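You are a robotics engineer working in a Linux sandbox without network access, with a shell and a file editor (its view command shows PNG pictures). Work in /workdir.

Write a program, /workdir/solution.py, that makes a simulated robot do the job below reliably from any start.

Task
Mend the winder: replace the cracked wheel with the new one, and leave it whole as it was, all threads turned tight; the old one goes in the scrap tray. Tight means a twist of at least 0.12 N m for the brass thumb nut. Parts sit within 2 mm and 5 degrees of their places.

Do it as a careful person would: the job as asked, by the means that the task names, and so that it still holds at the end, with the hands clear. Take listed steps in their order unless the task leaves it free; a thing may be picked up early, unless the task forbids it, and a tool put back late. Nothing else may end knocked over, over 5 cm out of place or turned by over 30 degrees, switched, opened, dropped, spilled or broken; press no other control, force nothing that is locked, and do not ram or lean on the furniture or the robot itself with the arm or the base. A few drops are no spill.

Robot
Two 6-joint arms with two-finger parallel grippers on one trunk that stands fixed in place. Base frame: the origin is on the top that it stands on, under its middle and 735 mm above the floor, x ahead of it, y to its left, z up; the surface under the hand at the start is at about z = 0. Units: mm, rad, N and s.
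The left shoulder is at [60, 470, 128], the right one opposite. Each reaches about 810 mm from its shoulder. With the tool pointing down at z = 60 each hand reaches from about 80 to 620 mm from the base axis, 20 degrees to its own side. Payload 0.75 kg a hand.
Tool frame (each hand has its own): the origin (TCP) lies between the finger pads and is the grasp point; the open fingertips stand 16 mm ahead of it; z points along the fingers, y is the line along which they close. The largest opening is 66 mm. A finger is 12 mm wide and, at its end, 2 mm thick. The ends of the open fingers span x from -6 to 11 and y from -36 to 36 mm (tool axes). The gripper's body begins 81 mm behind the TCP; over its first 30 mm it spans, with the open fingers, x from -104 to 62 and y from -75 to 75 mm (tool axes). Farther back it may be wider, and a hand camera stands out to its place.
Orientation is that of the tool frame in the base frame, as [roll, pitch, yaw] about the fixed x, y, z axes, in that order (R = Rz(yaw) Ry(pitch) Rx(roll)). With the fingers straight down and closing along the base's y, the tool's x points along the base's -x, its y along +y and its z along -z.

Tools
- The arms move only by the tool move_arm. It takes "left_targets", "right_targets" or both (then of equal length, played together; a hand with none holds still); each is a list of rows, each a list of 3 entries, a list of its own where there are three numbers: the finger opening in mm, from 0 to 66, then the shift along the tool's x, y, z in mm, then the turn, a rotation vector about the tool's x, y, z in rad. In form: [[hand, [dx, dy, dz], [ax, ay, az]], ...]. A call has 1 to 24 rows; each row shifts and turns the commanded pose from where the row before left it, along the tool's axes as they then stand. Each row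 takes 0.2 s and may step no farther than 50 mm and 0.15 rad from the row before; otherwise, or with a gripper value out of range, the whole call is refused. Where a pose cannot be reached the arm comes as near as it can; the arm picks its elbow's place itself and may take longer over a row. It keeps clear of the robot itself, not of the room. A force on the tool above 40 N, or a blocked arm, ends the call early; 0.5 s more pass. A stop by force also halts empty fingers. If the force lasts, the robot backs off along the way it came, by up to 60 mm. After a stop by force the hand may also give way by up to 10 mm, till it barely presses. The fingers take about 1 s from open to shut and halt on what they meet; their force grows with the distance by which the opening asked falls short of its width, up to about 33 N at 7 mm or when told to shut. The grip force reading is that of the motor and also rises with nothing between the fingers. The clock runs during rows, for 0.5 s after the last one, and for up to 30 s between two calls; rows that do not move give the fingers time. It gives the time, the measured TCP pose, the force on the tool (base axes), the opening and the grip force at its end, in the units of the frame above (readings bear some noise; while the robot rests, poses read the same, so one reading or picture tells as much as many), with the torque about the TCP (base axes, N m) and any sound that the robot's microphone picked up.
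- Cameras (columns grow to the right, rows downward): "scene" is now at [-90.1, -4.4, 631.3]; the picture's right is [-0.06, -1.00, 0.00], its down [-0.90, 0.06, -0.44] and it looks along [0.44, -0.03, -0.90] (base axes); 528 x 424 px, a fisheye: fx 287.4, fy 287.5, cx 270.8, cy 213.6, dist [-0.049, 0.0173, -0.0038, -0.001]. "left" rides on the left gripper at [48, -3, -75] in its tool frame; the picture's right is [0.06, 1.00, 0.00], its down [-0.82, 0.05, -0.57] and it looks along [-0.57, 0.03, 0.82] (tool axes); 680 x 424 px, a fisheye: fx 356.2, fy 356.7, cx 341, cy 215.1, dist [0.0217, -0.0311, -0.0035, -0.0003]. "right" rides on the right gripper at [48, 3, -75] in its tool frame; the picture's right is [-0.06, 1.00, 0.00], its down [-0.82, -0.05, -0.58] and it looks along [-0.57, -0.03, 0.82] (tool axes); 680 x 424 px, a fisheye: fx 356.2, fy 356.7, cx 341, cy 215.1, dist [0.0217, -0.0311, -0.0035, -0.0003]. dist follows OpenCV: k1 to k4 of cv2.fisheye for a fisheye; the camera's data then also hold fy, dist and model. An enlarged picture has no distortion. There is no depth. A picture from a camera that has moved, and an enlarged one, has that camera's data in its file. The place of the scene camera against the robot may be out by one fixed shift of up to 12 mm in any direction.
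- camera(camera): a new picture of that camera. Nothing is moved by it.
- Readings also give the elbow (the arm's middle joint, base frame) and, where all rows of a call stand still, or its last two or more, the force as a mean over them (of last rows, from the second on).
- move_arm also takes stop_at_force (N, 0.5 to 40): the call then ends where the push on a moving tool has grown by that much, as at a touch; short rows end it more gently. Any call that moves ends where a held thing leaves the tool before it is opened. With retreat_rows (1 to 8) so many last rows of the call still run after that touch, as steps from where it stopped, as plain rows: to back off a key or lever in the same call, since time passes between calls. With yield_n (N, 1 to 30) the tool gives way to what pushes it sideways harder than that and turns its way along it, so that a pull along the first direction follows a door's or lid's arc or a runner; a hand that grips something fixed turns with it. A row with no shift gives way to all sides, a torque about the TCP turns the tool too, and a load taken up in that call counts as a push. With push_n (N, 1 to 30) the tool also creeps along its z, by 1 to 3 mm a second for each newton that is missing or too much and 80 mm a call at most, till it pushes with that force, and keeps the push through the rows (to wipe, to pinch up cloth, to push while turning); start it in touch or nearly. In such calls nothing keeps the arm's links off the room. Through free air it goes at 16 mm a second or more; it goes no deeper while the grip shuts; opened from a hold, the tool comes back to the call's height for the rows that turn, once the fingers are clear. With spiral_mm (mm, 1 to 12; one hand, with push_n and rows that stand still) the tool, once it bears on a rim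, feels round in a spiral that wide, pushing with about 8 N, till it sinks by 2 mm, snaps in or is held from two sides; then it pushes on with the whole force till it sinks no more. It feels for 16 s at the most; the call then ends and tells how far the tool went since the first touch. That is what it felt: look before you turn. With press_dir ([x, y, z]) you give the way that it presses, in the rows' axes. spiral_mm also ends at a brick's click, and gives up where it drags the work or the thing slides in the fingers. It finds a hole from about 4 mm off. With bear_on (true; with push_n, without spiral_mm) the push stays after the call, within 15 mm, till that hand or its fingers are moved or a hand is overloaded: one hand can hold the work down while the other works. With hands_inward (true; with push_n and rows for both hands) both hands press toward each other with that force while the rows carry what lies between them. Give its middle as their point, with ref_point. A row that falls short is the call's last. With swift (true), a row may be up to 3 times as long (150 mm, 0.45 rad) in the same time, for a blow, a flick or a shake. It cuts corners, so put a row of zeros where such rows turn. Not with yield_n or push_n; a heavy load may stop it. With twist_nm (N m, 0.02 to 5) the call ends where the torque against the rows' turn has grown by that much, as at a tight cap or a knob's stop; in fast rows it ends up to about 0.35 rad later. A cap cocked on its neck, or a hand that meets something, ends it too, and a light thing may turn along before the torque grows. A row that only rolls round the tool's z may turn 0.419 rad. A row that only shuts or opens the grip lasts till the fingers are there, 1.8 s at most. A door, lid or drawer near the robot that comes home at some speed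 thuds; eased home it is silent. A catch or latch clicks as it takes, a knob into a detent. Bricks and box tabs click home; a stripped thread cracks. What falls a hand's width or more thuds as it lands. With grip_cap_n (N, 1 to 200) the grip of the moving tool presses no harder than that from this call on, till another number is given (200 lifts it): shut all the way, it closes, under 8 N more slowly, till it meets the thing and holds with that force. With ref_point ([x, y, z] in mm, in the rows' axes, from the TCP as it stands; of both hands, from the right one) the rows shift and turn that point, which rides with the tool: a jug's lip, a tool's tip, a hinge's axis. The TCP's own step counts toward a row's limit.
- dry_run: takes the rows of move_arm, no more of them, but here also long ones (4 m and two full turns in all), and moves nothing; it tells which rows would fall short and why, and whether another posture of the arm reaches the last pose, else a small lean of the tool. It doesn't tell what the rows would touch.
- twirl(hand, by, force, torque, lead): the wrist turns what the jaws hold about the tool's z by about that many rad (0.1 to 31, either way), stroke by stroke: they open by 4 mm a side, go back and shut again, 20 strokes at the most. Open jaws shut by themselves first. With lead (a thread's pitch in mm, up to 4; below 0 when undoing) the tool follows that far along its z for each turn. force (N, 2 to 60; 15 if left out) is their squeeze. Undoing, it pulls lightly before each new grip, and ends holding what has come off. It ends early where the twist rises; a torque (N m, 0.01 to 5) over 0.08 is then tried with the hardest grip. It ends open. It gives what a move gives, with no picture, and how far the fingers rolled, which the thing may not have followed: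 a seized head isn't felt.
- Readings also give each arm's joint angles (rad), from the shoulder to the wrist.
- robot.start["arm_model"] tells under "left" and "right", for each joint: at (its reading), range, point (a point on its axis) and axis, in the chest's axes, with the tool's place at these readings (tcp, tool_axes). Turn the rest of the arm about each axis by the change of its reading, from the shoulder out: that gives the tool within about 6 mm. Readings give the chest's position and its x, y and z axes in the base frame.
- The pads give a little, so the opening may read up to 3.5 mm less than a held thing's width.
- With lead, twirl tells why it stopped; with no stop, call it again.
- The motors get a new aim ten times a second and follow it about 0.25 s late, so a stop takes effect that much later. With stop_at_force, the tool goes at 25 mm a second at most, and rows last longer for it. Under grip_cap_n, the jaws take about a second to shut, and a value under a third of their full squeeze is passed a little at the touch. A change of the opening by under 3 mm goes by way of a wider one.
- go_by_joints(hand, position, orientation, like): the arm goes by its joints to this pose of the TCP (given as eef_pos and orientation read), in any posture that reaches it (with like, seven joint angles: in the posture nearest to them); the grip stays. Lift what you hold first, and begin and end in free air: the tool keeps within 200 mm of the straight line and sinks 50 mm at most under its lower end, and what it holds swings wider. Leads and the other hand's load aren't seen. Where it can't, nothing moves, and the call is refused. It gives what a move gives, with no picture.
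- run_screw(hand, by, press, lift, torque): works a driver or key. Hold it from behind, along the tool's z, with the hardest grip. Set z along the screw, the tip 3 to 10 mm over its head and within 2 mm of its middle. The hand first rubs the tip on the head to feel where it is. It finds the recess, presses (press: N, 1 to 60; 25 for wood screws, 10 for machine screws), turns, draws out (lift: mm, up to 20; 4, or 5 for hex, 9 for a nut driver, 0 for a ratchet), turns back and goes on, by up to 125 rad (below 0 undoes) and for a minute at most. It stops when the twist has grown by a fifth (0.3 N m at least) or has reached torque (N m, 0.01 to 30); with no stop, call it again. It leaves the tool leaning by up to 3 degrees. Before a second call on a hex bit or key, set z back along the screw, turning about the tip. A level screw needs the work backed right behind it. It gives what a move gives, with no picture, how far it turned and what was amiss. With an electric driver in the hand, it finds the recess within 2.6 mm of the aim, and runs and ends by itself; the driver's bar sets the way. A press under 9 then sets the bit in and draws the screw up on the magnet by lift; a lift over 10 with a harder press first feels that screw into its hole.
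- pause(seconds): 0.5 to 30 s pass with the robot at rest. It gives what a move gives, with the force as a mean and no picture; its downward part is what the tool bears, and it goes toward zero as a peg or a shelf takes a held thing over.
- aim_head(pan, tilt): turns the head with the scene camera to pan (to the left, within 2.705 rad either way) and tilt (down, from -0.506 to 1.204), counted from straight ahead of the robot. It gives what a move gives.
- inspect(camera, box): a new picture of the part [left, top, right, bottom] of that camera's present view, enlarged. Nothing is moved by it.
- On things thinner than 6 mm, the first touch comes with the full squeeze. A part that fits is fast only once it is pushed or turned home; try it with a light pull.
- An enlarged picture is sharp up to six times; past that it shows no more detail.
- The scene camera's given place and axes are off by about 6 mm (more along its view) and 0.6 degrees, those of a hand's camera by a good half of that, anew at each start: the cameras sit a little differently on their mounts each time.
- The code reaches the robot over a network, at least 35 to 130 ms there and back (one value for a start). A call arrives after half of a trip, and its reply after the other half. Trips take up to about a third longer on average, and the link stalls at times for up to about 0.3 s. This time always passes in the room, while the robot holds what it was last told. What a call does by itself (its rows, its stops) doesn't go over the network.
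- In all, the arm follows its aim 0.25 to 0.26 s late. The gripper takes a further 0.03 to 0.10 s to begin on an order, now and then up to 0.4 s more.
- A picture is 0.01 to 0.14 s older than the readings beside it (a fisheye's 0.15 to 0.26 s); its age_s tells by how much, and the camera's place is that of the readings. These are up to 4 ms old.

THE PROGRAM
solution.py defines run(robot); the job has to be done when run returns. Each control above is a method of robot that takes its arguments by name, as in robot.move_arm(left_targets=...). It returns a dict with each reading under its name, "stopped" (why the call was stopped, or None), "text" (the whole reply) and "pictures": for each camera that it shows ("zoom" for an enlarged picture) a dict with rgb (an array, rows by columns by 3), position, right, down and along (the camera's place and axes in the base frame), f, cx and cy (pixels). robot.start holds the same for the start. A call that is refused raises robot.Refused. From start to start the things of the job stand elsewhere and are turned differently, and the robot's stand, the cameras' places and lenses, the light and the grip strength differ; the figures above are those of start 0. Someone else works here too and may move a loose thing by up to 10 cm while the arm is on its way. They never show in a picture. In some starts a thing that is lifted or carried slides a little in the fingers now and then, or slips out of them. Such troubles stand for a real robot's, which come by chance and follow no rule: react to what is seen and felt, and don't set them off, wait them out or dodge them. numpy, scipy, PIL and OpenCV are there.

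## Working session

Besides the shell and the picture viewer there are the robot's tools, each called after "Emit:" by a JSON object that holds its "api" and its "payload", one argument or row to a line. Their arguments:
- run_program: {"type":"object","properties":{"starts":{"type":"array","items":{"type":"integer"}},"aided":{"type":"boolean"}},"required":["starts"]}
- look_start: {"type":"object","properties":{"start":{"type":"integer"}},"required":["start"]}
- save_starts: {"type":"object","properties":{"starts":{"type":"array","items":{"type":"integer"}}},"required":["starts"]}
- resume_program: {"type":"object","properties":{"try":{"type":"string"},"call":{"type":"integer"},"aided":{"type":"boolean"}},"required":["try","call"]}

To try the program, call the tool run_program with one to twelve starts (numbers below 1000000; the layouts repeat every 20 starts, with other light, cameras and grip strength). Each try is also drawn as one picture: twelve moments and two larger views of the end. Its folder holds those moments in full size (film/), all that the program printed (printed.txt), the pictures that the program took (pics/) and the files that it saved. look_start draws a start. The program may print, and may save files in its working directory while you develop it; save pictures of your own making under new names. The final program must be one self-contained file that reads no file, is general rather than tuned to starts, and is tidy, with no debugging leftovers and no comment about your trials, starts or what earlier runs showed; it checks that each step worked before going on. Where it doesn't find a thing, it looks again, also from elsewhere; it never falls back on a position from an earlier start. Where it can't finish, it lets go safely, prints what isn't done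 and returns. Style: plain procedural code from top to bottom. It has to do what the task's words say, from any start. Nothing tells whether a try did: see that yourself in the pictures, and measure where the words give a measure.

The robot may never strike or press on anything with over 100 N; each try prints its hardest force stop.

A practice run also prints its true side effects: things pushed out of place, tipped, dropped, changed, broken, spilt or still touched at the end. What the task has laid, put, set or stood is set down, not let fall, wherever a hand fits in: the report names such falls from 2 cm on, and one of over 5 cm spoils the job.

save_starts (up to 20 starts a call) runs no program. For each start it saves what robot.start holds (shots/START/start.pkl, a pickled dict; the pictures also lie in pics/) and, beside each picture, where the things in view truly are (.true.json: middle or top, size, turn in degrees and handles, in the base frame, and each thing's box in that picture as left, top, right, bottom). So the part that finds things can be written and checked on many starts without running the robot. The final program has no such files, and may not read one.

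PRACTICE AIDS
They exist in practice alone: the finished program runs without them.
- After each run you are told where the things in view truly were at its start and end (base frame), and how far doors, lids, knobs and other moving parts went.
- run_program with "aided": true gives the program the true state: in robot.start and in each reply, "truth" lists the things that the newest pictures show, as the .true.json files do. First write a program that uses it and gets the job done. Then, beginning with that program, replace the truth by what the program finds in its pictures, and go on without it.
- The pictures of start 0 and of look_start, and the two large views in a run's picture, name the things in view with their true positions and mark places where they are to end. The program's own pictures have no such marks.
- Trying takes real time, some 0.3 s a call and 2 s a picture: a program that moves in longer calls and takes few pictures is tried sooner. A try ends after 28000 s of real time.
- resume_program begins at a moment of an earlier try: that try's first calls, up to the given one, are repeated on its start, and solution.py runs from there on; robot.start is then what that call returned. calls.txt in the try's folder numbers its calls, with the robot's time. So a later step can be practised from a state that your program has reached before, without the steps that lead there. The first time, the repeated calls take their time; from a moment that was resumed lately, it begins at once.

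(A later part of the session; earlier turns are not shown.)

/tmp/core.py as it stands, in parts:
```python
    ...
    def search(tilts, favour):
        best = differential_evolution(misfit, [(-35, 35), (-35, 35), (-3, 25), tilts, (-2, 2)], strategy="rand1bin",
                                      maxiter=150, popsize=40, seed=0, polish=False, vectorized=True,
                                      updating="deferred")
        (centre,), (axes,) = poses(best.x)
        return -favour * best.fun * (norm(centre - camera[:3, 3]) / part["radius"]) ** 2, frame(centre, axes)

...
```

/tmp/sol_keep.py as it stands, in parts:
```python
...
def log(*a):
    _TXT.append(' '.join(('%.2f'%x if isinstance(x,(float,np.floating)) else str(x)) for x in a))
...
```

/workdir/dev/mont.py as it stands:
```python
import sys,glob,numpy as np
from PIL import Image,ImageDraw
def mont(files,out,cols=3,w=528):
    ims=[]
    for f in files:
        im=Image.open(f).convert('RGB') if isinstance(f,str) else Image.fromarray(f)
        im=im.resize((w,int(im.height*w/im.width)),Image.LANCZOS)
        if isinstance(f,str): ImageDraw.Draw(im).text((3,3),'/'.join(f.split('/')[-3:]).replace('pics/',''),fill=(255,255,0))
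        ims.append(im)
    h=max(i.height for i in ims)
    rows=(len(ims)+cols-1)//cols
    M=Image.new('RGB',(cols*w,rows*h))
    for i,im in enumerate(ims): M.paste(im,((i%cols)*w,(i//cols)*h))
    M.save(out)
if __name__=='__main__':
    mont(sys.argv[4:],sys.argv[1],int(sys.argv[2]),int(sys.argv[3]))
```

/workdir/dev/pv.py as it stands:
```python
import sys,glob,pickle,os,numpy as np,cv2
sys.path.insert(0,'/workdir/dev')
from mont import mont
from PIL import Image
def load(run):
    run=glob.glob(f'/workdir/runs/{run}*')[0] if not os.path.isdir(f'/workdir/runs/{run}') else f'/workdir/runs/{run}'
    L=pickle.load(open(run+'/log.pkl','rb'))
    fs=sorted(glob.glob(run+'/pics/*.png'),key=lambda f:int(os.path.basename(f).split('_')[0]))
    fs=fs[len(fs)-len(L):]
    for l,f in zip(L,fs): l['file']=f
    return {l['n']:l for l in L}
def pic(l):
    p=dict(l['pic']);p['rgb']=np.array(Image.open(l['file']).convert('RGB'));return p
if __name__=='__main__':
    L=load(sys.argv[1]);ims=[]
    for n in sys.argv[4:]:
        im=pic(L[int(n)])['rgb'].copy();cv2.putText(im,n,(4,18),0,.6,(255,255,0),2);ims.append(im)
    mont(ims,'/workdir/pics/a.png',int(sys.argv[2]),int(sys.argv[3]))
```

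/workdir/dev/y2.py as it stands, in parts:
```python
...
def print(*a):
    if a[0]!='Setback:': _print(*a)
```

```bash
cd /workdir && cat src/a_geom.py src/b_arm.py
```

```text
"""Mend the bobbin winder: nut off, cracked wheel to the scrap tray, new wheel on, nut tight.

Lengths are in mm and angles in rad. Poses are 4 x 4 matrices. The winder's frame has its origin
on the table under the spindle, x toward the grey drum and y toward the spool pin.
"""
from functools import cache
from itertools import product

import cv2
import numpy as np
from numpy.linalg import inv, norm
from scipy.ndimage import gaussian_filter1d
from scipy.optimize import differential_evolution
from scipy.spatial.transform import Rotation

# The things of the job. A part's frame lies in the middle of its underside.
MAT_TOP, PLATE_TOP, TRAY_FLOOR, TRAY_RIM = 6.0, 55.0, 10.0, 30.0
BODY_X, BODY_Y, BODY_TOP, BODY_ROUNDING = (-80.0, 90.0), (-47.0, 63.0), 53.7, 4.5
FELT_CENTRE, FELT_RADIUS = (-59.0, 44.0, 56.1), 10.8
CAPSTAN = (-34, 0, 7, 75)  # x, y, radius, top
POSTS = (CAPSTAN, (47, 0, 20, 75), (47, 0, 4, 86), (-59, 44, 4, 96), (71, 44, 7, 68))
SPINDLE_TIP, THREAD_START = 86.0, 79.7
TRAY_X, TRAY_Y = (-46.0, 46.0), (-60.0, 60.0)
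PART_HEIGHT, HUB_RADIUS = 14.0, 19.0
# "pad" is where along the tool's x it is held, and "match" the least score of its colours that counts.
# "faces" lists the circles on its top and, if other, its underside: radius, height, what shows inside and outside.
OLD_WHEEL = {"name": "cracked wheel", "radius": 26.0, "seat": 59.7, "pad": 4.0, "colour": "brown", "match": 0.15,
             "faces": [[(HUB_RADIUS, 14, "not brown", "brown")]]}
NEW_WHEEL = {"name": "new wheel", "radius": 26.0, "seat": 59.7, "pad": 4.0, "colour": "dark", "match": 0.05,
             "faces": [[(HUB_RADIUS, 14, "lighter", "black")]]}
NUT = {"name": "thumb nut", "radius": 13.0, "seat": 73.7, "pad": 0.5, "colour": "gold", "match": 0.15,
       "faces": [[(3.2, 14, "rough", "smooth"), (12.0, 14, "smooth", "rough")],
                 [(4.0, 14, "rough", "smooth"), (8.9, 14, "smooth", "rough"), (12.0, 10, "smooth", "rough")]]}

# The robot.
FINGER_REACH = 16.0
WRIST_LENGTH = 200.0
ARM_LENGTH = 605.0
JOINTS = [0, 1, 3, 4, 5, 6]
JOINT_SLACK = np.array([0.0045, 0.013, 0.005, 0.002, 0.001, 0.004])

# The way of working.
UP = np.array([0.0, 0.0, 1.0])
BENCH = np.array([270.0, 0.0, 0.0])  # the middle of what both arms reach
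NUT_REST = (-60.0, -20.0, PLATE_TOP)  # a bare spot on the winder's plate
CLEAR_HEIGHT = 135.0
SQUEEZE = 10.0  # the fingers are told to shut by this much more than a part's width
SWING = 2.5  # the wrist's turn to either side in one stroke
TWIST_WANTED, TWIST_LEAST = 0.20, 0.15  # N m beyond the wrist's own friction
LEANS = (0.0, 0.15, 0.3, 0.45, -0.2, -0.4, -0.6)
STEEP = 1.0  # a part that is tilted more than this stands on its rim
TURNING_LEAN = -0.6  # with this lean the hand clears the bench both with a part that lies and one that stands
PANS = (0.0, 0.4, -0.4)
ATTEMPTS = 9


def require(condition, trouble):
    if not condition:
        raise RuntimeError(trouble)


# ---------------------------------------------------------------- geometry

def turn(vector):
    return cv2.Rodrigues(np.asarray(vector, float))[0]


def turn_vector(matrix):
    return Rotation.from_matrix(matrix).as_rotvec()


def frame(position, axes=np.eye(3)):
    pose = np.eye(4)
    pose[:3, :3], pose[:3, 3] = axes, position
    return pose


def apply(pose, points):
    return np.asarray(points, float) @ pose[:3, :3].T + pose[:3, 3]


def raised(pose, height):
    return frame(UP * height) @ pose


def backed(tool, distance):
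    return tool @ frame(-UP * distance)


def difference(goal, pose):
    """Shift and turn, in base axes, that take pose to goal."""
    return np.r_[goal[:3, 3] - pose[:3, 3], turn_vector(goal[:3, :3] @ pose[:3, :3].T)]


def displaced(pose, change):
    return frame(pose[:3, 3] + change[:3], turn(change[3:]) @ pose[:3, :3])


def pointing_down(yaw, lean=0.0):
    """Tool axes with the camera toward yaw and the wrist leaning that way."""
    return turn(UP * yaw) @ np.diag([1.0, -1.0, -1.0]) @ turn([0, -lean, 0])


def yaw_of(pose):
    return np.arctan2(pose[1, 0], pose[0, 0])


def tilt_of(pose):
    return np.arccos(np.clip(pose[2, 2], -1, 1))


def levelled(pose):
    """The pose without its turn about its own z, and without a tilt that is too small to be real."""
    axis = np.cross(UP, pose[:3, 2])
    return frame(pose[:3, 3], turn(axis / norm(axis) * tilt_of(pose)) if tilt_of(pose) > 0.06 else np.eye(3))


def wrapped(angle):
    return (angle + np.pi) % (2 * np.pi) - np.pi


def ramp(value, zero, one):
    return np.clip((value - zero) / (one - zero), 0, 1)


def outside_box(x, y, x_range, y_range):
    """Distance from a rectangle, below zero inside it."""
    across = np.maximum(x_range[0] - x, x - x_range[1])
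    along = np.maximum(y_range[0] - y, y - y_range[1])
    return np.hypot(np.maximum(across, 0), np.maximum(along, 0)) + np.minimum(np.maximum(across, along), 0)


# ---------------------------------------------------------------- arms

def make_arm(robot, side):
    model = robot.start["arm_model"][side]
    sign = 1 if side == "left" else -1
    chest = np.array(robot.start["chest position"])
    axes = np.array(model["axis"])[JOINTS]
    camera_axes = turn([0, 0, -0.0598 * sign]) @ turn([0, -0.6125, 0]) @ turn([0, 0, np.pi / 2])
    arm = {
        "robot": robot, "side": side, "sign": sign, "grip": 66.0,
        "axes": axes / norm(axes, axis=1)[:, None],
        "points": np.array(model["point"])[JOINTS] + chest,
        "zero": np.array(model["at"])[JOINTS],
        "range": np.array(model["range"])[JOINTS],
        "tool": frame(model["tcp"] + chest, turn(turn_vector(np.array(model["tool_axes"]).T))),
        "mount": frame([48.0, -2.85 * sign, -74.6], camera_axes),
        "located": False, "part": None, "shift": np.zeros(3), "offsets": np.zeros(6), "windup": np.zeros(6),
    }
    note_reading(arm, robot.start)
    arm["aim"] = arm["read"]
    return arm


def forward(arm, angles):
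    """Tool pose and Jacobian at these joint angles."""
    pose, axes, points = np.eye(4), [], []
    for axis, point, angle in zip(arm["axes"], arm["points"], angles - arm["zero"]):
        axes.append(pose[:3, :3] @ axis)
        points.append(apply(pose, point))
        swing = turn(axis * angle)
        pose = pose @ frame(point - swing @ point, swing)
    pose = pose @ arm["tool"]
    return pose, np.hstack([np.cross(axes, pose[:3, 3] - points), axes]).T


def inverse(arm, goal, angles):
    weight = np.array([1, 1, 1, WRIST_LENGTH, WRIST_LENGTH, WRIST_LENGTH])
    for _ in range(30):
        pose, jacobian = forward(arm, angles)
        jacobian = jacobian * weight[:, None]
        step = np.linalg.solve(jacobian.T @ jacobian + 10 * np.eye(6),
                               jacobian.T @ (difference(goal, pose) * weight))
        angles = angles + step / max(1, abs(step).max() / 0.4)
        if abs(step).max() < 1e-4:
            break
    return angles


def note_reading(arm, reply):
    side = arm["side"]
    arm["reply"] = reply
    arm["read"] = frame(reply[side + "_eef_pos"],
                        Rotation.from_euler("xyz", reply[side + "_orientation"]).as_matrix())
    arm["angles"] = inverse(arm, arm["read"], np.array(reply[side + "_joint angles"])[JOINTS])
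    arm["width"] = reply[side + "_gripper_width"]


def tool_pose(arm):
    """Where the tool is, given the errors that the hand camera has measured."""
    return frame(arm["shift"]) @ forward(arm, arm["angles"] + arm["offsets"])[0]


def push_on(arm):
    return arm["reply"][arm["side"] + "_contact_force"][2]


def twist_on(arm):
    return arm["reply"][arm["side"] + "_wrist_torque"][2]


def note_tool_pose(arm, tool):
    """Explain a measured tool pose by a level shift of the arm and by offsets of its joints."""
    wrist = -UP * WRIST_LENGTH
    arm["shift"] = (apply(tool, wrist) - apply(arm["read"], wrist)) * [1, 1, 0]
    arm["offsets"] = inverse(arm, frame(-arm["shift"]) @ tool, arm["angles"] + arm["offsets"]) - arm["angles"]


def shoulder(arm):
    return arm["points"][1] + arm["shift"]


def easy_yaw(arm, point):
    """The tool's yaw over this point with the wrist in the middle of its range."""
    way = shoulder(arm) - point
    return np.arctan2(way[1], way[0])


def wrist_turn(arm):
    tool = tool_pose(arm)
    return wrapped(yaw_of(tool) - easy_yaw(arm, tool[:3, 3]))


def overreach(arm, pose):
    """By how much, along the level, the pose is too far from the shoulder."""
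    way = apply(pose, -UP * WRIST_LENGTH) - shoulder(arm)
    return norm(way[:2]) - np.sqrt((ARM_LENGTH - 10) ** 2 - way[2] ** 2)


def wrist_bend(arm, pose):
    """The angle between the forearm and the tool at this pose."""
    wrist = apply(pose, -UP * WRIST_LENGTH)
    way = wrist - shoulder(arm)
    slope = np.arcsin(way[2] / norm(way)) - np.arccos(min(norm(way) / ARM_LENGTH, 1))
    return np.arccos(np.clip(pointing_down(easy_yaw(arm, wrist), np.pi / 2 + slope)[:, 2] @ pose[:3, 2], -1, 1))


def send(arm, aims, **options):
    """Play the aims as rows; False if a stop that was asked for ended them."""
    for first in range(0, len(aims), 24):
        rows = []
        for aim in aims[first:first + 24]:
            step = np.round(inv(arm["aim"]) @ aim, 9)
            rows.append([float(arm["grip"]), step[:3, 3].tolist(), turn_vector(step[:3, :3]).tolist()])
            arm["aim"] = aim
        note_reading(arm, arm["robot"].move_arm(**{arm["side"] + "_targets": rows}, **options))
        if arm["reply"]["stopped"]:
            arm["aim"] = arm["read"]
            require(options, arm["reply"]["stopped"])
            return False
        if any("out of reach" in name for name in arm["reply"]):  # the rows after the one that fell short were dropped
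            arm["aim"] = arm["read"]
            require(norm(aims[-1] - arm["read"]) < 60, "the %s hand cannot get there" % arm["side"])
            break
    return True


def set_grip(arm, opening):
    arm["grip"] = opening
    send(arm, [arm["aim"]])


def eased(start, change, stride):
    """Aims along a straight line, slow at both ends."""
    count = int(1.5 * max(norm(change[:3]) / stride, norm(change[3:]) / 0.14)) + 1 + (norm(change[:3]) > 10)
    share = np.arange(1, count + 1) / count
    return [displaced(start, change * s) for s in share ** 2 * (3 - 2 * share)]


def move_joints(arm, change, stride=40.0):
    """Move the joints by this much, winding each one up against its friction as needed."""
    moving = abs(change) > 0.0012
    wanted = np.where(moving, 0.75 * np.sign(change) * JOINT_SLACK,
                      np.clip(arm["windup"], -0.3 * JOINT_SLACK, 0.3 * JOINT_SLACK))
    order = change + wanted - arm["windup"]
    before = arm["angles"]
    step = difference(forward(arm, before + order)[0], arm["read"])
    if norm(step[3:]) > 1.5 and step[3:] @ forward(arm, before)[1][3:] @ order < 0:
        step[3:] *= 1 - 2 * np.pi / norm(step[3:])
    send(arm, eased(arm["aim"], step, stride))
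    moved = arm["angles"] - before
    slid = ramp(abs(moved), 0.001, 0.005)
    kept = np.clip(arm["windup"] + order - moved, -JOINT_SLACK, JOINT_SLACK)
    arm["windup"] = slid * 0.9 * np.sign(moved) * JOINT_SLACK + (1 - slid) * 0.8 * kept


def move_to(arm, goal, stride=40.0):
    """Go to the goal, or as near as the arm reaches."""
    back = turn(UP * easy_yaw(arm, apply(goal, -UP * WRIST_LENGTH)))[:, 0] * max(overreach(arm, goal), 0)
    angles = inverse(arm, frame(back - arm["shift"]) @ goal, arm["angles"] + arm["offsets"]) - arm["offsets"]
    move_joints(arm, np.clip(wrapped(angles), *(arm["range"] + [0.03, -0.03]).T) - arm["angles"], stride)


def nudge(arm, shift, axes):
    """Shift the fingertips along the x and y of these axes with the two wrist joints, which have little friction."""
    jacobian = axes.T @ forward(arm, arm["angles"] + arm["offsets"])[1][:3]
    change = np.zeros(6)
    change[3:5] = np.linalg.solve(jacobian[:2, 3:5], shift[:2])
    move_joints(arm, change)


def settle(arm, goal, across, along):
    """Correct the pose till it is this near to the goal, across and along the axis of the part's place.

    Fingers that touch down just short of the goal stay there.
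    """
    axes = arm["place"][:3, :3]
    for count in range(14):
        miss = difference(goal, tool_pose(arm))
        shift = miss[:3] @ axes
        if count and push_on(arm) > 10 and miss[2] < 0:
            require(miss[2] > -5, "the fingers have met something")
            goal = raised(goal, 1.5 - miss[2])
            move_to(arm, goal, 6.0)
        elif abs(shift[2]) > along or norm(shift[:2]) > 3 or norm(miss[3:]) > 0.025:
            move_to(arm, goal, 6.0)
        elif norm(shift[:2]) > across:
            nudge(arm, shift, axes)
        else:
            return


def roll(arm, angle, step=0.4, **options):
    """Turn the hand about its own axis, anticlockwise seen from above."""
    angles = np.linspace(0, angle, int(abs(angle) / step) + 2)[1:]
    return send(arm, [arm["aim"] @ frame(np.zeros(3), turn(-UP * each)) for each in angles], **options)
```

```bash
cd /workdir && ls runs/024_start1022; cat runs/024_start1022/printed.txt; ls runs/024_start1022/film; ls runs/024_start1022/pics | grep png | tr '\n' ' '; wc -l runs/024_start1022/calls.txt; sed -n 1,8p runs/024_start1022/calls.txt | cut -c1-250
```

```text
calls.txt
film
film.png
pics
printed.txt
solution.py
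The winder is mended, its nut tight with about 0.33 N m.
00_0s.png
01_17s.png
02_48s.png
03_72s.png
04_96s.png
05_123s.png
06_160s.png
07_202s.png
08_238s.png
09_294s.png
10_384s.png
11_451s.png
000_left.png 000_right.png 000_scene.png 007_scene.png 008_zoom.png 010_left.png 012_right.png 014_scene.png 015_zoom.png 019_left.png 021_left.png 022_zoom.png 024_left.png 025_zoom.png 030_left.png 032_zoom.png 035_left.png 036_zoom.png 044_left.png 045_zoom.png 047_left.png 048_zoom.png 056_left.png 057_zoom.png 068_left.png 069_zoom.png 077_left.png 078_zoom.png 081_left.png 082_zoom.png 091_left.png 092_zoom.png 096_left.png 097_zoom.png 104_left.png 105_zoom.png 108_left.png 109_zoom.png 115_left.png 116_zoom.png 120_left.png 121_zoom.png 123_left.png 124_zoom.png 130_left.png 131_zoom.png 134_left.png 135_zoom.png 140_left.png 141_zoom.png 148_left.png 149_zoom.png 151_left.png 152_zoom.png 156_left.png 157_zoom.png 159_left.png 160_zoom.png 167_left.png 168_zoom.png 175_scene.png 176_zoom.png 179_right.png 182_right.png 184_right.png 186_right.png 190_right.png 196_right.png 201_right.png 202_right.png 204_right.png 212_right.png 218_scene.png 219_zoom.png 221_scene.png 222_zoom.png 225_left.png 227_left.png 229_left.png 232_left.png 235_left.png 240_left.png 244_left.png 249_left.png 253_left.png 256_left.png 259_left.png 262_left.png 265_left.png 269_left.png 272_left.png 274_left.png 280_scene.png 281_zoom.png 283_right.png 284_zoom.png 286_right.png 287_zoom.png 289_right.png 290_zoom.png 293_right.png 294_zoom.png 304_right.png 305_zoom.png 309_right.png 310_zoom.png 313_right.png 314_zoom.png 324_right.png 325_zoom.png 327_right.png 328_zoom.png 331_right.png 332_zoom.png 336_right.png 337_zoom.png 342_right.png 343_zoom.png 350_right.png 351_zoom.png 354_right.png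 355_zoom.png 363_right.png 364_zoom.png 366_right.png 367_zoom.png 374_right.png 375_zoom.png 377_right.png 378_zoom.png 385_right.png 386_zoom.png 388_right.png 389_zoom.png 396_right.png 397_zoom.png 400_right.png 401_zoom.png 411_right.png 412_zoom.png 414_right.png 415_zoom.png 423_right.png 424_zoom.png 426_right.png 427_zoom.png 436_right.png 437_zoom.png 443_scene.png 444_zoom.png 405 runs/024_start1022/calls.txt
1 2.2 s move_arm
2 3.0 s move_arm
3 5.0 s move_arm
4 5.8 s move_arm
5 6.9 s aim_head
6 7.0 s camera
7 7.1 s inspect
8 9.0 s move_arm
```

```bash
cd /workdir && python - <<'E'
import json,glob,numpy as np
for f in sorted(glob.glob('runs/024_start1022/pics/*.json')):
    n=int(f.split('/')[-1][:3])
    if 150<=n<=345 and 'zoom' not in f and 'true' not in f:
        d=json.load(open(f))
        print(f.split('/')[-1], np.round(d['position'],1), np.round(d['along'],3))
E
sed -n 195,265p runs/024_start1022/calls.txt | tr '\n' ';'; cat dev/pm.py
```

```text
151_left.json [184.3 -53.7 183.6] [ 0.264  0.537 -0.801]
156_left.json [179.5  83.1 196.1] [ 0.433 -0.372 -0.821]
159_left.json [181.3  89.3 165.9] [ 0.464 -0.412 -0.784]
167_left.json [180.2  89.7 170.4] [ 0.461 -0.416 -0.784]
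175_scene.json [-8.890e+01 -1.000e-01  6.321e+02] [ 0.452 -0.001 -0.892]
179_right.json [203.1 -63.9 237.9] [ 0.235  0.512 -0.826]
182_right.json [192.4 -40.3 224. ] [ 0.244  0.506 -0.827]
184_right.json [195.5 -35.7 196. ] [ 0.273  0.507 -0.817]
186_right.json [196.1 -38.2 167. ] [ 0.269  0.505 -0.82 ]
190_right.json [196.2 -38.9 148.9] [ 0.264  0.496 -0.827]
196_right.json [196.4 -37.9 155.4] [ 0.263  0.492 -0.83 ]
201_right.json [ 256.8 -241.2  198.5] [-0.222  0.493 -0.841]
202_right.json [ 256.6 -241.5  198.5] [-0.222  0.493 -0.841]
204_right.json [ 255.3 -241.3  125.9] [-0.222  0.474 -0.852]
212_right.json [ 253.1 -243.2  129.2] [-0.216  0.476 -0.852]
218_scene.json [-8.890e+01 -1.000e-01  6.321e+02] [ 0.452 -0.001 -0.892]
221_scene.json [-8.890e+01 -1.000e-01  6.321e+02] [ 0.452 -0.001 -0.892]
225_left.json [169.5 221.9 183.2] [ 0.241 -0.578 -0.78 ]
227_left.json [171.8 216.4 145.3] [ 0.233 -0.583 -0.779]
229_left.json [172.5 214.4 117.2] [ 0.228 -0.581 -0.782]
232_left.json [173.4 214.6  98.8] [ 0.228 -0.581 -0.781]
235_left.json [173.  217.6 107.1] [ 0.228 -0.574 -0.787]
240_left.json [210.8  50.8 181.5] [ 0.02  -0.595 -0.803]
244_left.json [205.9  25.2 189.1] [ 0.041 -0.611 -0.79 ]
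249_left.json [200.4   2.2 185.4] [ 0.073 -0.61  -0.789]
253_left.json [201.    1.9 181.6] [ 0.076 -0.614 -0.786]
256_left.json [200.9   1.8 174.8] [ 0.076 -0.615 -0.784]
259_left.json [201.1   1.  172.2] [ 0.077 -0.616 -0.784]
262_left.json [201.5   1.3 167. ] [ 0.077 -0.619 -0.782]
265_left.json [201.8   1.3 162.9] [ 0.077 -0.619 -0.782]
269_left.json [201.7   1.4 157.8] [ 0.076 -0.618 -0.782]
272_left.json [201.7   1.  156.9] [ 0.076 -0.619 -0.782]
274_left.json [201.3   1.4 154.6] [ 0.074 -0.619 -0.782]
280_scene.json [-8.890e+01 -1.000e-01  6.321e+02] [ 0.452 -0.001 -0.892]
283_right.json [220.4 -20.3 210.5] [ 0.065  0.517 -0.854]
286_right.json [222.3 -17.5 198.5] [ 0.055  0.538 -0.841]
289_right.json [223.5 -20.2 159.5] [ 0.05   0.538 -0.842]
293_right.json [223.7 -19.7 148.9] [ 0.051  0.542 -0.839]
304_right.json [222.3 -20.8 152. ] [ 0.045  0.53  -0.847]
309_right.json [213.  -82.9 192.2] [ 0.06   0.551 -0.833]
313_right.json [214.7 -84.5 182.8] [ 0.06  0.54 -0.84]
324_right.json [215.7 -83.3 177.6] [ 0.065  0.549 -0.833]
327_right.json [215.5 -83.6 175.5] [ 0.064  0.549 -0.833]
331_right.json [215.  -83.3 170.6] [ 0.061  0.546 -0.836]
336_right.json [256.2  -8.9 170. ] [-0.429 -0.352 -0.832]
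342_right.json [252.7  -3.6 170.3] [-0.399 -0.411 -0.82 ]
195 214.0 s inspect;196 219.1 s move_arm;197 220.5 s move_arm;198 220.5 s camera;199 222.2 s move_arm;200 222.2 s camera;201 224.1 s move_arm;202 224.2 s camera;203 226.0 s move_arm;204 226.1 s camera;205 227.3 s move_arm;206 229.7 s move_arm;207 229.8 s camera;208 231.4 s move_arm;209 234.6 s move_arm;210 238.4 s move_arm;211 238.4 s camera;212 240.9 s move_arm;213 242.7 s move_arm;214 243.4 s move_arm;215 243.5 s camera;216 245.8 s move_arm;217 246.6 s move_arm;218 247.9 s move_arm;219 248.7 s move_arm;220 248.8 s camera;221 250.7 s move_arm;222 251.5 s move_arm;223 251.6 s camera;224 253.5 s move_arm;225 254.2 s move_arm;226 254.3 s camera;227 256.2 s move_arm;228 257.1 s move_arm;229 257.1 s camera;230 259.0 s move_arm;231 259.8 s move_arm;232 259.9 s camera;233 261.7 s move_arm;234 262.6 s move_arm;235 262.7 s camera;236 264.6 s move_arm;237 265.6 s move_arm;238 265.6 s camera;239 267.3 s move_arm;240 268.1 s move_arm;241 268.1 s camera;242 269.2 s move_arm;243 269.3 s camera;244 271.6 s move_arm;245 273.1 s move_arm;246 276.5 s move_arm;247 277.3 s move_arm;248 278.3 s aim_head;249 278.4 s camera;250 278.5 s inspect;251 284.8 s move_arm;252 284.9 s camera;253 285.0 s inspect;254 286.3 s move_arm;255 286.4 s camera;256 286.6 s inspect;257 289.1 s move_arm;258 289.3 s camera;259 289.4 s inspect;260 290.9 s move_arm;261 291.7 s move_arm;262 291.7 s camera;263 291.9 s inspect;264 292.8 s move_arm;265 293.5 s move_arm;import sys;sys.path.insert(0,'/workdir/dev')
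from pv import *
# pm.py cols width RUN n n n RUN n n
ims=[]
for a in sys.argv[3:]:
    if '_' in a: L=load(a);r=a.split('start')[1];continue
    im=pic(L[int(a)])['rgb'].copy();cv2.putText(im,r+' #'+a,(4,24),0,.8,(255,255,0),2);ims.append(im)
mont(ims,'/workdir/pics/a.png',int(sys.argv[1]),int(sys.argv[2]))
```

```bash
cd /workdir && python dev/pm.py 3 600 024_start1022 15 176 219 222 281 444
```

```text
Traceback (most recent call last):
  File "/workdir/dev/pm.py", line 6, in <module>
    if '_' in a: L=load(a);r=a.split('start')[1];continue
                   ~~~~^^^
  File "/workdir/dev/pv.py", line 7, in load
    L=pickle.load(open(run+'/log.pkl','rb'))
                  ~~~~^^^^^^^^^^^^^^^^^^^^^
FileNotFoundError: [Errno 2] No such file or directory: '/workdir/runs/024_start1022/log.pkl'
```

```bash
cd /workdir && python - <<'E'
import cv2,numpy as np
r='runs/024_start1022/pics/'
ims=[]
for n in ['232_left','235_left','240_left','244_left','249_left','253_left','222_zoom','281_zoom','444_zoom']:
    im=cv2.imread(r+n+'.png'); im=cv2.resize(im,(640,400)); cv2.putText(im,n,(4,24),0,.8,(0,255,255),2); ims.append(im)
cv2.imwrite('pics/a.png',np.vstack([np.hstack(ims[i:i+3]) for i in (0,3,6)]))
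E
```

```text
(no output)
```

View /workdir/pics/a.png

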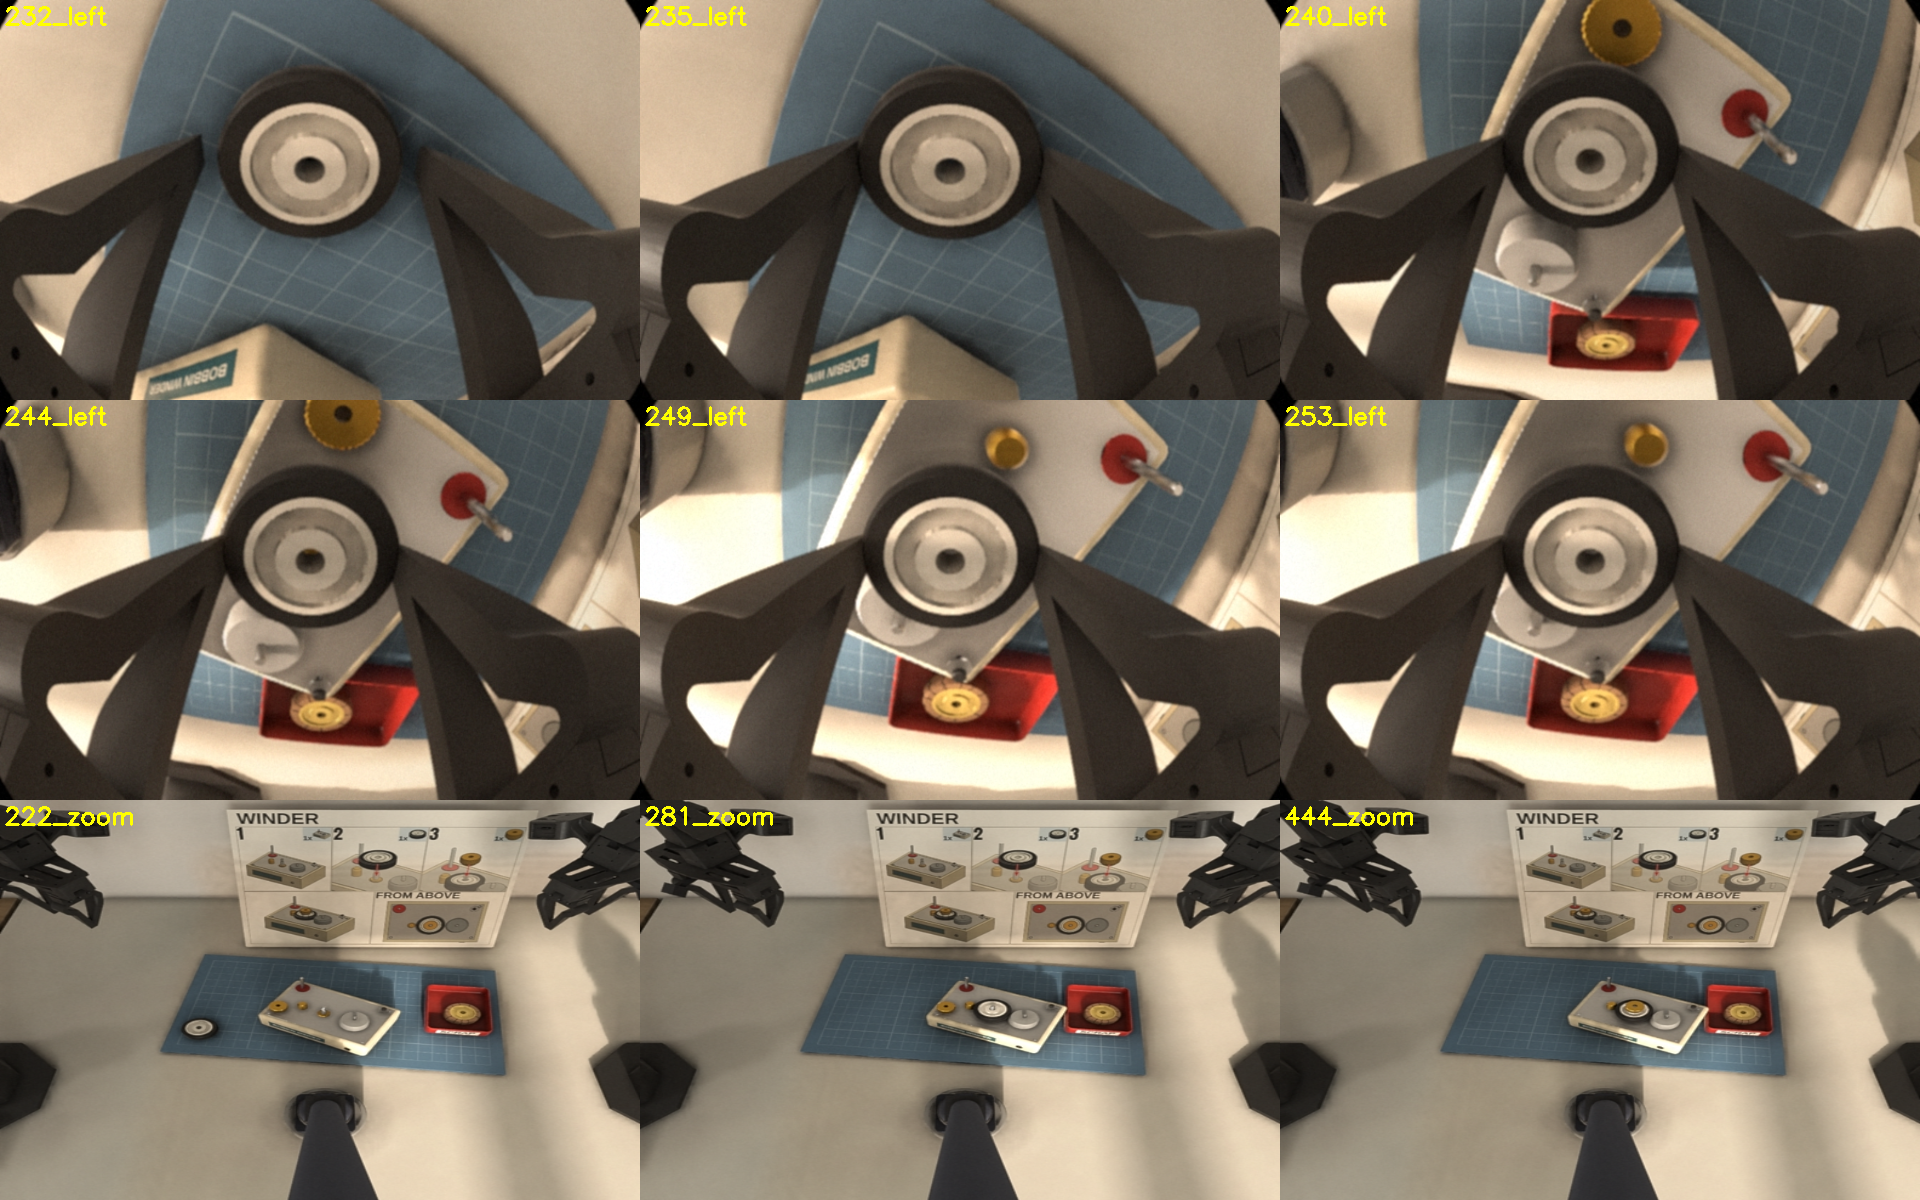

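```bash
cd /workdir && cat dev/lg.sh dev/ev.sh dev/mk.sh; cat dev/pv.py; ls dev; head -c 3000 runs/025_start1022/printed.txt
```

```text
#!/bin/bash
# lg.sh RUN FROM_PATTERN COUNT
awk -v p="$2" 'f||$0~p{f=1;print}' /workdir/runs/$1/log.txt | grep -v "\(cam\|ins\) \(left\|right\|scene\)$" | sed 's/  */ /g; s/\[ /[/g; s/ \]/]/g; s/,//g' | cut -c1-${4:-140} | head -$3
#!/bin/bash
# ev.sh RUN FROM TO [extra grep] : key events
awk -v p="$2" -v q="$3" '$0~p{f=1} f&&q!=""&&$0~q{print;exit} f' /workdir/runs/$1/log.txt | grep "STEP\|SETB\|plan\|turning\|search\|tray \|held thing\|passed\|${4:-XXX}" | sed 's/  */ /g; s/,//g; s/\[ /[/g; s/ \]/]/g' | cut -c1-${5:-110}
#!/bin/bash
cd /workdir; cat src/[a-d]_*.py "$@" dev/dbg.py > solution.py; python -m py_compile solution.py && rm -rf __pycache__; date
import sys,glob,pickle,os,numpy as np,cv2
sys.path.insert(0,'/workdir/dev')
from mont import mont
from PIL import Image
def load(run):
    run=glob.glob(f'/workdir/runs/{run}*')[0] if not os.path.isdir(f'/workdir/runs/{run}') else f'/workdir/runs/{run}'
    L=pickle.load(open(run+'/log.pkl','rb'))
    fs=sorted(glob.glob(run+'/pics/*.png'),key=lambda f:int(os.path.basename(f).split('_')[0]))
    fs=fs[len(fs)-len(L):]
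    for l,f in zip(L,fs): l['file']=f
    return {l['n']:l for l in L}
def pic(l):
    p=dict(l['pic']);p['rgb']=np.array(Image.open(l['file']).convert('RGB'));return p
if __name__=='__main__':
    L=load(sys.argv[1]);ims=[]
    for n in sys.argv[4:]:
        im=pic(L[int(n)])['rgb'].copy();cv2.putText(im,n,(4,18),0,.6,(255,255,0),2);ims.append(im)
    mont(ims,'/workdir/pics/a.png',int(sys.argv[2]),int(sys.argv[3]))
ba.py
before.sh
bf.py
dbg.py
drops.py
e1.py
e2.py
e3.py
e4.py
ed.py
ev.sh
final.sh
lg.sh
lib0.py
mk.sh
mont.py
off.py
plot.py
pm.py
pv.py
v0.py
v1.py
x1.py
x2.py
x3.py
xl.py
y1.py
y2.py
The winder is mended, its nut tight with about 0.24 N m.
```

```bash
cd /workdir && cat dev/dbg.py; dev/lg.sh 025_start1022 "STEP fit_new" 45 170
```

```text
# ======== development layer
import pickle as _pk, time as _time, traceback as _tb
np.set_printoptions(precision=2,suppress=True,linewidth=200)
_SEEN={};_LOG=[];_TXT=[];_N=[0]
def log(*a):
    _TXT.append(' '.join(('%.2f'%x if isinstance(x,(float,np.floating)) else str(x)) for x in a))
class _Spy:
    def __init__(s,r): s._r=r;s.start=r.start;s.Refused=r.Refused;s.last=r.start
    def __getattr__(s,n):
        f=getattr(s._r,n)
        def g(**k):
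            _N[0]+=1
            r=f(**k)
            if 'truth' in r: s.truth={t['name']:t for t in r['truth']}
            if n in('camera','inspect'):
                p=dict(list(r['pictures'].values())[0]);p.pop('rgb')
                _LOG.append(dict(n=_N[0],cam=k['camera'],zoom=n=='inspect',pic=p,read={a:b for a,b in s.last.items() if a not in('pictures','text')},truth=r.get('truth')))
                ch=[]
                for t in r.get('truth') or []:
                    if 'centre' in t and t['name'].split()[0] in('bench','new','brass','cracked','scrap'):
                        v=(*[int(x) for x in t['centre']],int(t['yaw']),t['tilt'])
                        if _SEEN.get(t['name'])!=v: _SEEN[t['name']]=v;ch.append('%s%s'%(t['name'].split()[0],v))
                log('  #%d'%_N[0],n[:3],k['camera'],*ch)
            elif 'time_s' in r:
                s.last=r
                h=k.get('hand') or ('left' if 'left_targets' in k else 'right')
                o={a:b for a,b in k.items() if not a.endswith('targets')}
                ex={a:b for a,b in r.items() if not (a.startswith(('left_','right_','chest','head','left joints','right joints')) or a in('stopped','text','time_s','truth','pictures'))}
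                ex={a:b for a,b in ex.items() if 'so far' not in a and _SEEN.get(a)!=b};_SEEN.update(ex)
                for a in ex:
                    if 'stop' not in a: print('NOTE',_N[0],a,ex[a])
                t=k.get(h+'_targets')
                log('  #%d'%_N[0],r['time_s'],n if n!='move_arm' else '%dr g%.0f %s'%(len(t),t[-1][0],np.sum([x[1] for x in t],0).round(1)),h[0].upper(),o or '',r[h+'_eef_pos'],'F',r[h+'_contact_force'],'Tz',r[h+'_wrist_torque'][2],'w',r[h+'_gripper_width'],r[h+'_grip_force'],(r['stopped'] or '')[11:70],{a:b for a,b in ex.items() if 'stop' not in a} or '')
            return r
        return g
_JL=[]
_mj=move_joints
def move_joints(arm,change,*a,**k):
    q=arm['angles'];aim=arm['aim'];w=arm['windup']
    r=_mj(arm,change,*a,**k)
    _JL.append(dict(n=_N[0],side=arm['side'],q0=q,q1=arm['angles'],change=change,aim0=aim,aim1=arm['aim'],w=w,F=arm['reply'][arm['side']+'_contact_force']))
    return r
_fw=fit_winder
def fit_winder(p,*a):
    v=_fw(p,*a);_SEEN['fit']=p['fit'];return v
_lh=locate_hand
def locate_hand(job,arm,*a):
    before=tool_pose(arm);p=_lh(job,arm,*a);T=inv(job['winder'])@tool_pose(arm)
    log('   loc' if p else '   LOC FAIL',_SEEN['fit'][0],'%.1f/%.0f'%(_SEEN['fit'][1][:3].max(),1e3*_SEEN['fit'][1][3:5].max()),'tcp',T[:3,3].round(1),'tilt',np.degrees(T[:2,2]).round(1),'yaw %.0f'%np.degrees(yaw_of(T)),'jump',difference(tool_pose(arm),before)[:3].round(1))
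    return p
def checkpoint(job,tag):
    def strip(d): return {k:v for k,v in d.items() if k not in('robot','scene','bench','reply')}
    j=strip(job);j['n']=_N[0];j['arms']=[strip(a) for a in job['arms']]
    _pk.dump(j,open('state%d.pkl'%_N[0],'wb'));log('CHECKPOINT',_N[0],tag)
def undo_test(job,arm):
    if _UNDO:
        close_in(job,arm);log('UNDO TEST');T=[]
        for _ in range(12): roll(arm,0.04);send(arm,[arm['aim']]*3);T.append(twist_on(arm))
        print('undo',T)
_UNDO=False
_run=run
def run(robot):
    try: _run(_Spy(robot))
    except BaseException:
        log(_tb.format_exc());print("CRASH",_tb.format_exc().splitlines()[-1])
    finally:
        _pk.dump((robot.start.get('arm_model'),_JL),open('joints.pkl','wb'));_pk.dump(_LOG,open('log.pkl','wb'));open('log.txt','w').write('\n'.join(_TXT)+'\n')
_lay_flat=lay_flat
def lay_flat(*a):
    log('edge');_lay_flat(*a)
CHECKPOINT 189 STEP fit_new_wheel
 #190 212.10 aim_head R {'pan': 0.0 'tilt': 1.1} [340.4 -293.3 221.8] F [-3.1 -2.3 -2.1] Tz 0.06 w 66.00 0.10 
survey 0.17 0.58 [228. -6.] -115.92 [261. -201.]
search new wheel 1 0.31 [210. 180. 6.]
search new wheel 1 0.31 [210. 180. 6.]
plan 0.52 left 0.00 111.19
 #193 217.90 12r g66 [-4.9 -193.7 87.6] L [187.7 171.0 134.0] F [0.2 -0.6 1.5] Tz -0.06 w 66.00 0.10 
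 #194 219.20 4r g66 [-0.4 -0.3 20.3] L [186.6 168.6 112.8] F [-0.1 -2.2 2.4] Tz 0.02 w 66.00 0.00 
hover [0.96 1.] [-152.56 -94.92 9.04] [0.66 0.91]
 #196 221.00 5r g66 [-4.1 2.4 40.2] L [191.9 164.0 74.0] F [-0.5 -0.4 3.1] Tz 0.03 w 66.00 0.10 
see new [0.86 1.] [-153.1 -93.91 7.93] [0.75 0.86]
 #198 222.90 6r g66 [1.1 0.1 29.3] L [193.5 164.5 44.4] F [-1.5 -1.3 2.4] Tz 0.08 w 66.00 0.10 
see new [0.78 1.] [-153.55 -93.72 6.92] [0.78 0.96]
 #200 224.80 6r g66 [1.1 -1.8 18.7] L [192.7 165.1 25.4] F [-0.5 -1.3 2.0] Tz 0.05 w 66.00 0.10 
see new [0.83 1.] [-153.69 -93.32 6.94] [0.54 0.91]
 #202 226.20 1r g42 [0. 0. 0.] L [192.8 165.7 24.6] F [-0.7 -1.4 5.2] Tz 0.03 w 50.40 27.30 
 #203 228.60 9r g42 [-5.3 0.6 -19.] L [191.9 167.6 34.2] F [-1.0 0.6 -2.8] Tz 0.00 w 50.40 27.80 
 #204 cam left new(194 181 23 -36 1)
held [0.71 1.] [3.89 -0.11 17.4] [0.33 1.15] at [-154.88 -95.32 16.96]
 #205 229.90 3r g42 [-2.1 1.5 -9.5] L [193.1 166.2 44.2] F [-0.1 0.1 -4.1] Tz -0.03 w 50.40 27.80 
 #206 233.10 13r g42 [-2.9 4.4 -69.] L [194.7 166.7 112.4] F [0.4 -0.5 -4.1] Tz 0.05 w 50.40 27.50 
 #207 237.10 17r g42 [-179.3 -23.3 12.7] L [208.4 -14.6 109.4] F [-3.3 9.0 -2.2] Tz 0.06 w 50.40 27.30 
 #208 cam left new(213 -1 94 -52 2)
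 loc 113 0.3/7 tcp [2.1 2.3 109.3] tilt [-2.4 0.5] yaw -148 jump [-1.4 0.8 -0.1]
held [0.36 1.] [3.89 -0.05 20.6] [0.3 0.34] at [-1.98 0.37 88.83]
 #209 238.80 5r g42 [1.1 2.6 -12.5] L [205.6 -17.9 112.9] F [2.1 -8.3 -0.2] Tz 0.08 w 50.40 26.90 
 #210 239.80 2r g42 [4.5 1.3 2.4] L [207.4 -14.8 111.9] F [1.8 -8.5 0.4] Tz 0.03 w 50.40 27.40 
 #211 cam left new(212 -1 97 -52 0)
 loc 107 0.3/7 tcp [3.5 1.8 111.7] tilt [-0.3 -0.2] yaw -148 jump [-0. -0.6 -0.2]
held [0.54 1.] [3.89 -0.03 20.61] [0.31 0.28] at [0.11 -0.37 91.09]
 #212 242.80 11r g42 [0.6 -1.9 15.1] L [207.5 -13.4 107.0] F [0.1 -2.8 1.7] Tz 0.05 w 50.40 27.30 
 #213 243.50 1r g42 [-2.2 0.4 -0.9] L [208.1 -15.0 107.0] F [0.3 -2.3 1.0] Tz -0.01 w 50.40 27.80 
 #214 cam left new(213 -2 92 -52 1)
 loc 109 0.3/7 tcp [2.9 2.3 106.8] tilt [-0.1 0.1] yaw -149 jump [-0. 0.5 0.2]
held [0.52 1.] [3.88 -0.02 20.61] [0.33 0.23] at [-0.45 0.25 86.23]
 #215 245.50 6r g42 [1. -0.4 9.4] L [207.9 -15.1 101.3] F [-0.3 -0.6 2.3] Tz 0.06 w 50.40 26.70 
 #216 246.30 1r g42 [-1.3 -0.1 -4.8] L [207.1 -14.5 100.6] F [-0.5 1.9 -0.1] Tz 0.04 w 50.40 27.70 
 #217 cam left new(212 -1 85 -52 0)
 loc 109 0.3/6 tcp [3.1 1.5 100.4] tilt [-0.3 -0.4] yaw -149 jump [0.2 -0.3 -0.2]
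held [0.5 1.] [3.91 -0.03 20.59] [0.28 0.27] at [-0.36 -0.74 79.84]
 #218 248.30 6r g42 [1. -0.5 8.8] L [207.5 -15.4 95.4] F [0.3 -1.9 1.4] Tz 0.09 w 50.40 27.00 
 #219 249.10 1r g42 [-0.7 0.5 -4.8] L [207.7 -15.9 95.3] F [0.2 -4.0 0.8] Tz 0.00 w 50.40 27.00 
 #220 cam left new(212 -3 80 -52 0)
 loc 103 0.3/6 tcp [4.1 2.5 95.2] tilt [-0.1 -0.1] yaw -149 jump [-0.2 -0. 0.1]
held [0.47 1.] [3.9 -0.04 20.6] [0.29 0.29] at [0.77 0.37 74.6]
```

```bash
cd /workdir && cat > dev/arrive.py <<'E'
import glob,re,sys,numpy as np
rows=[]
for f in sorted(sum([glob.glob('/workdir/runs/%s*/log.txt'%p) for p in sys.argv[1:]],[])):
    step=None;prev=None;seen=False
    for l in open(f):
        m=re.search(r'STEP (\w+)',l)
        if m: step=m.group(1);prev=None;seen=False
        if l.startswith('held') and ' at ' in l and step in('fit_new_wheel','put_nut_on'):
            v=[np.array(x.split(),float) for x in re.findall(r'\[([^\]]*)\]',l)]
            if np.hypot(*v[3][:2])<25 and not seen and prev is not None:
                rows.append((f.split('/')[-2],step,v[3][2],np.hypot(*v[3][:2]),*(v[1]-prev[1])));seen=True
            prev=v
for s in('fit_new_wheel','put_nut_on'):
    R=[r for r in rows if r[1]==s];z=np.array([r[2:] for r in R])
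    print(s,len(R),'height pct',np.percentile(z[:,0],[0,5,25,50,75,100]).round(1),'miss',np.percentile(z[:,1],[50,90,100]).round(1))
    for r in sorted(R,key=lambda r:r[2])[:8]: print('  ',r[0],np.round(r[2:],1))
    print(' slides');
    for r in sorted(R,key=lambda r:-np.linalg.norm(r[4:]))[:8]: print('  ',r[0],np.round(r[2:],1))
E
python dev/arrive.py 01 02
```

```text
fit_new_wheel 41 height pct [ 87.7  91.2  96.   98.7 104.4 114.2] miss [ 2.2  4.3 23.6]
   020_start104 [87.7  4.3  0.2  0.1  4.6]
   025_start1022 [88.8  2.   0.   0.1  3.2]
   018_start21 [91.2  2.5  0.   0.   0. ]
   021_start131 [91.3  4.1  0.2  0.   2.5]
   017_start13 [91.5  1.9  0.  -0.   0. ]
   017_start9 [91.6  2.2  0.  -0.   0. ]
   023_start141 [92.  4.  0. -0. -0.]
   019_start31 [92.2  2.6 -0.1 -0.   0.1]
 slides
   020_start104 [87.7  4.3  0.2  0.1  4.6]
   025_start1022 [88.8  2.   0.   0.1  3.2]
   021_start131 [91.3  4.1  0.2  0.   2.5]
   019_start24 [100.8   1.8   0.7   0.    2.3]
   023_start150 [93.7  0.8 -0.2 -0.   0.2]
   017_start11 [114.2  23.6   0.   -0.    0.2]
   019_start20 [98.   1.6  0.2  0.   0. ]
   019_start22 [ 1.052e+02  8.100e+00 -1.000e-01 -0.000e+00  1.000e-01]
put_nut_on 34 height pct [ 79.5  90.9  93.7  95.4  96.6 101.3] miss [ 2.6  3.7 15. ]
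   021_start127 [79.5 15.   1.2 -0.1  0.1]
   018_start33 [90.7  1.1  0.1  0.   0.1]
   017_start13 [91.   1.3  0.  -0.1  0.1]
   021_start138 [91.7  1.1 -0.1 -0.   0.1]
   017_start12 [91.9  0.6 -0.2 -0.1 -0.1]
   019_start31 [92.   3.1 -0.1  0.2  0.1]
   023_start145 [92.2  1.5 -0.2 -0.1  0.2]
   023_start151 [93.3  2.8 -0.1  0.1  0.2]
 slides
   018_start29 [93.6  3.   0.  -0.3  2.5]
   021_start127 [79.5 15.   1.2 -0.1  0.1]
   019_start20 [94.8  2.7 -0.3 -0.1  0.2]
   015_start8 [96.8  2.8 -0.3 -0.  -0.2]
   023_start140 [94.9  2.6 -0.1 -0.  -0.3]
   023_start150 [96.3  3.3 -0.1  0.1  0.3]
   017_start18 [ 1.001e+02  1.300e+00  2.000e-01  2.000e-01 -1.000e-01]
   023_start145 [92.2  1.5 -0.2 -0.1  0.2]
```

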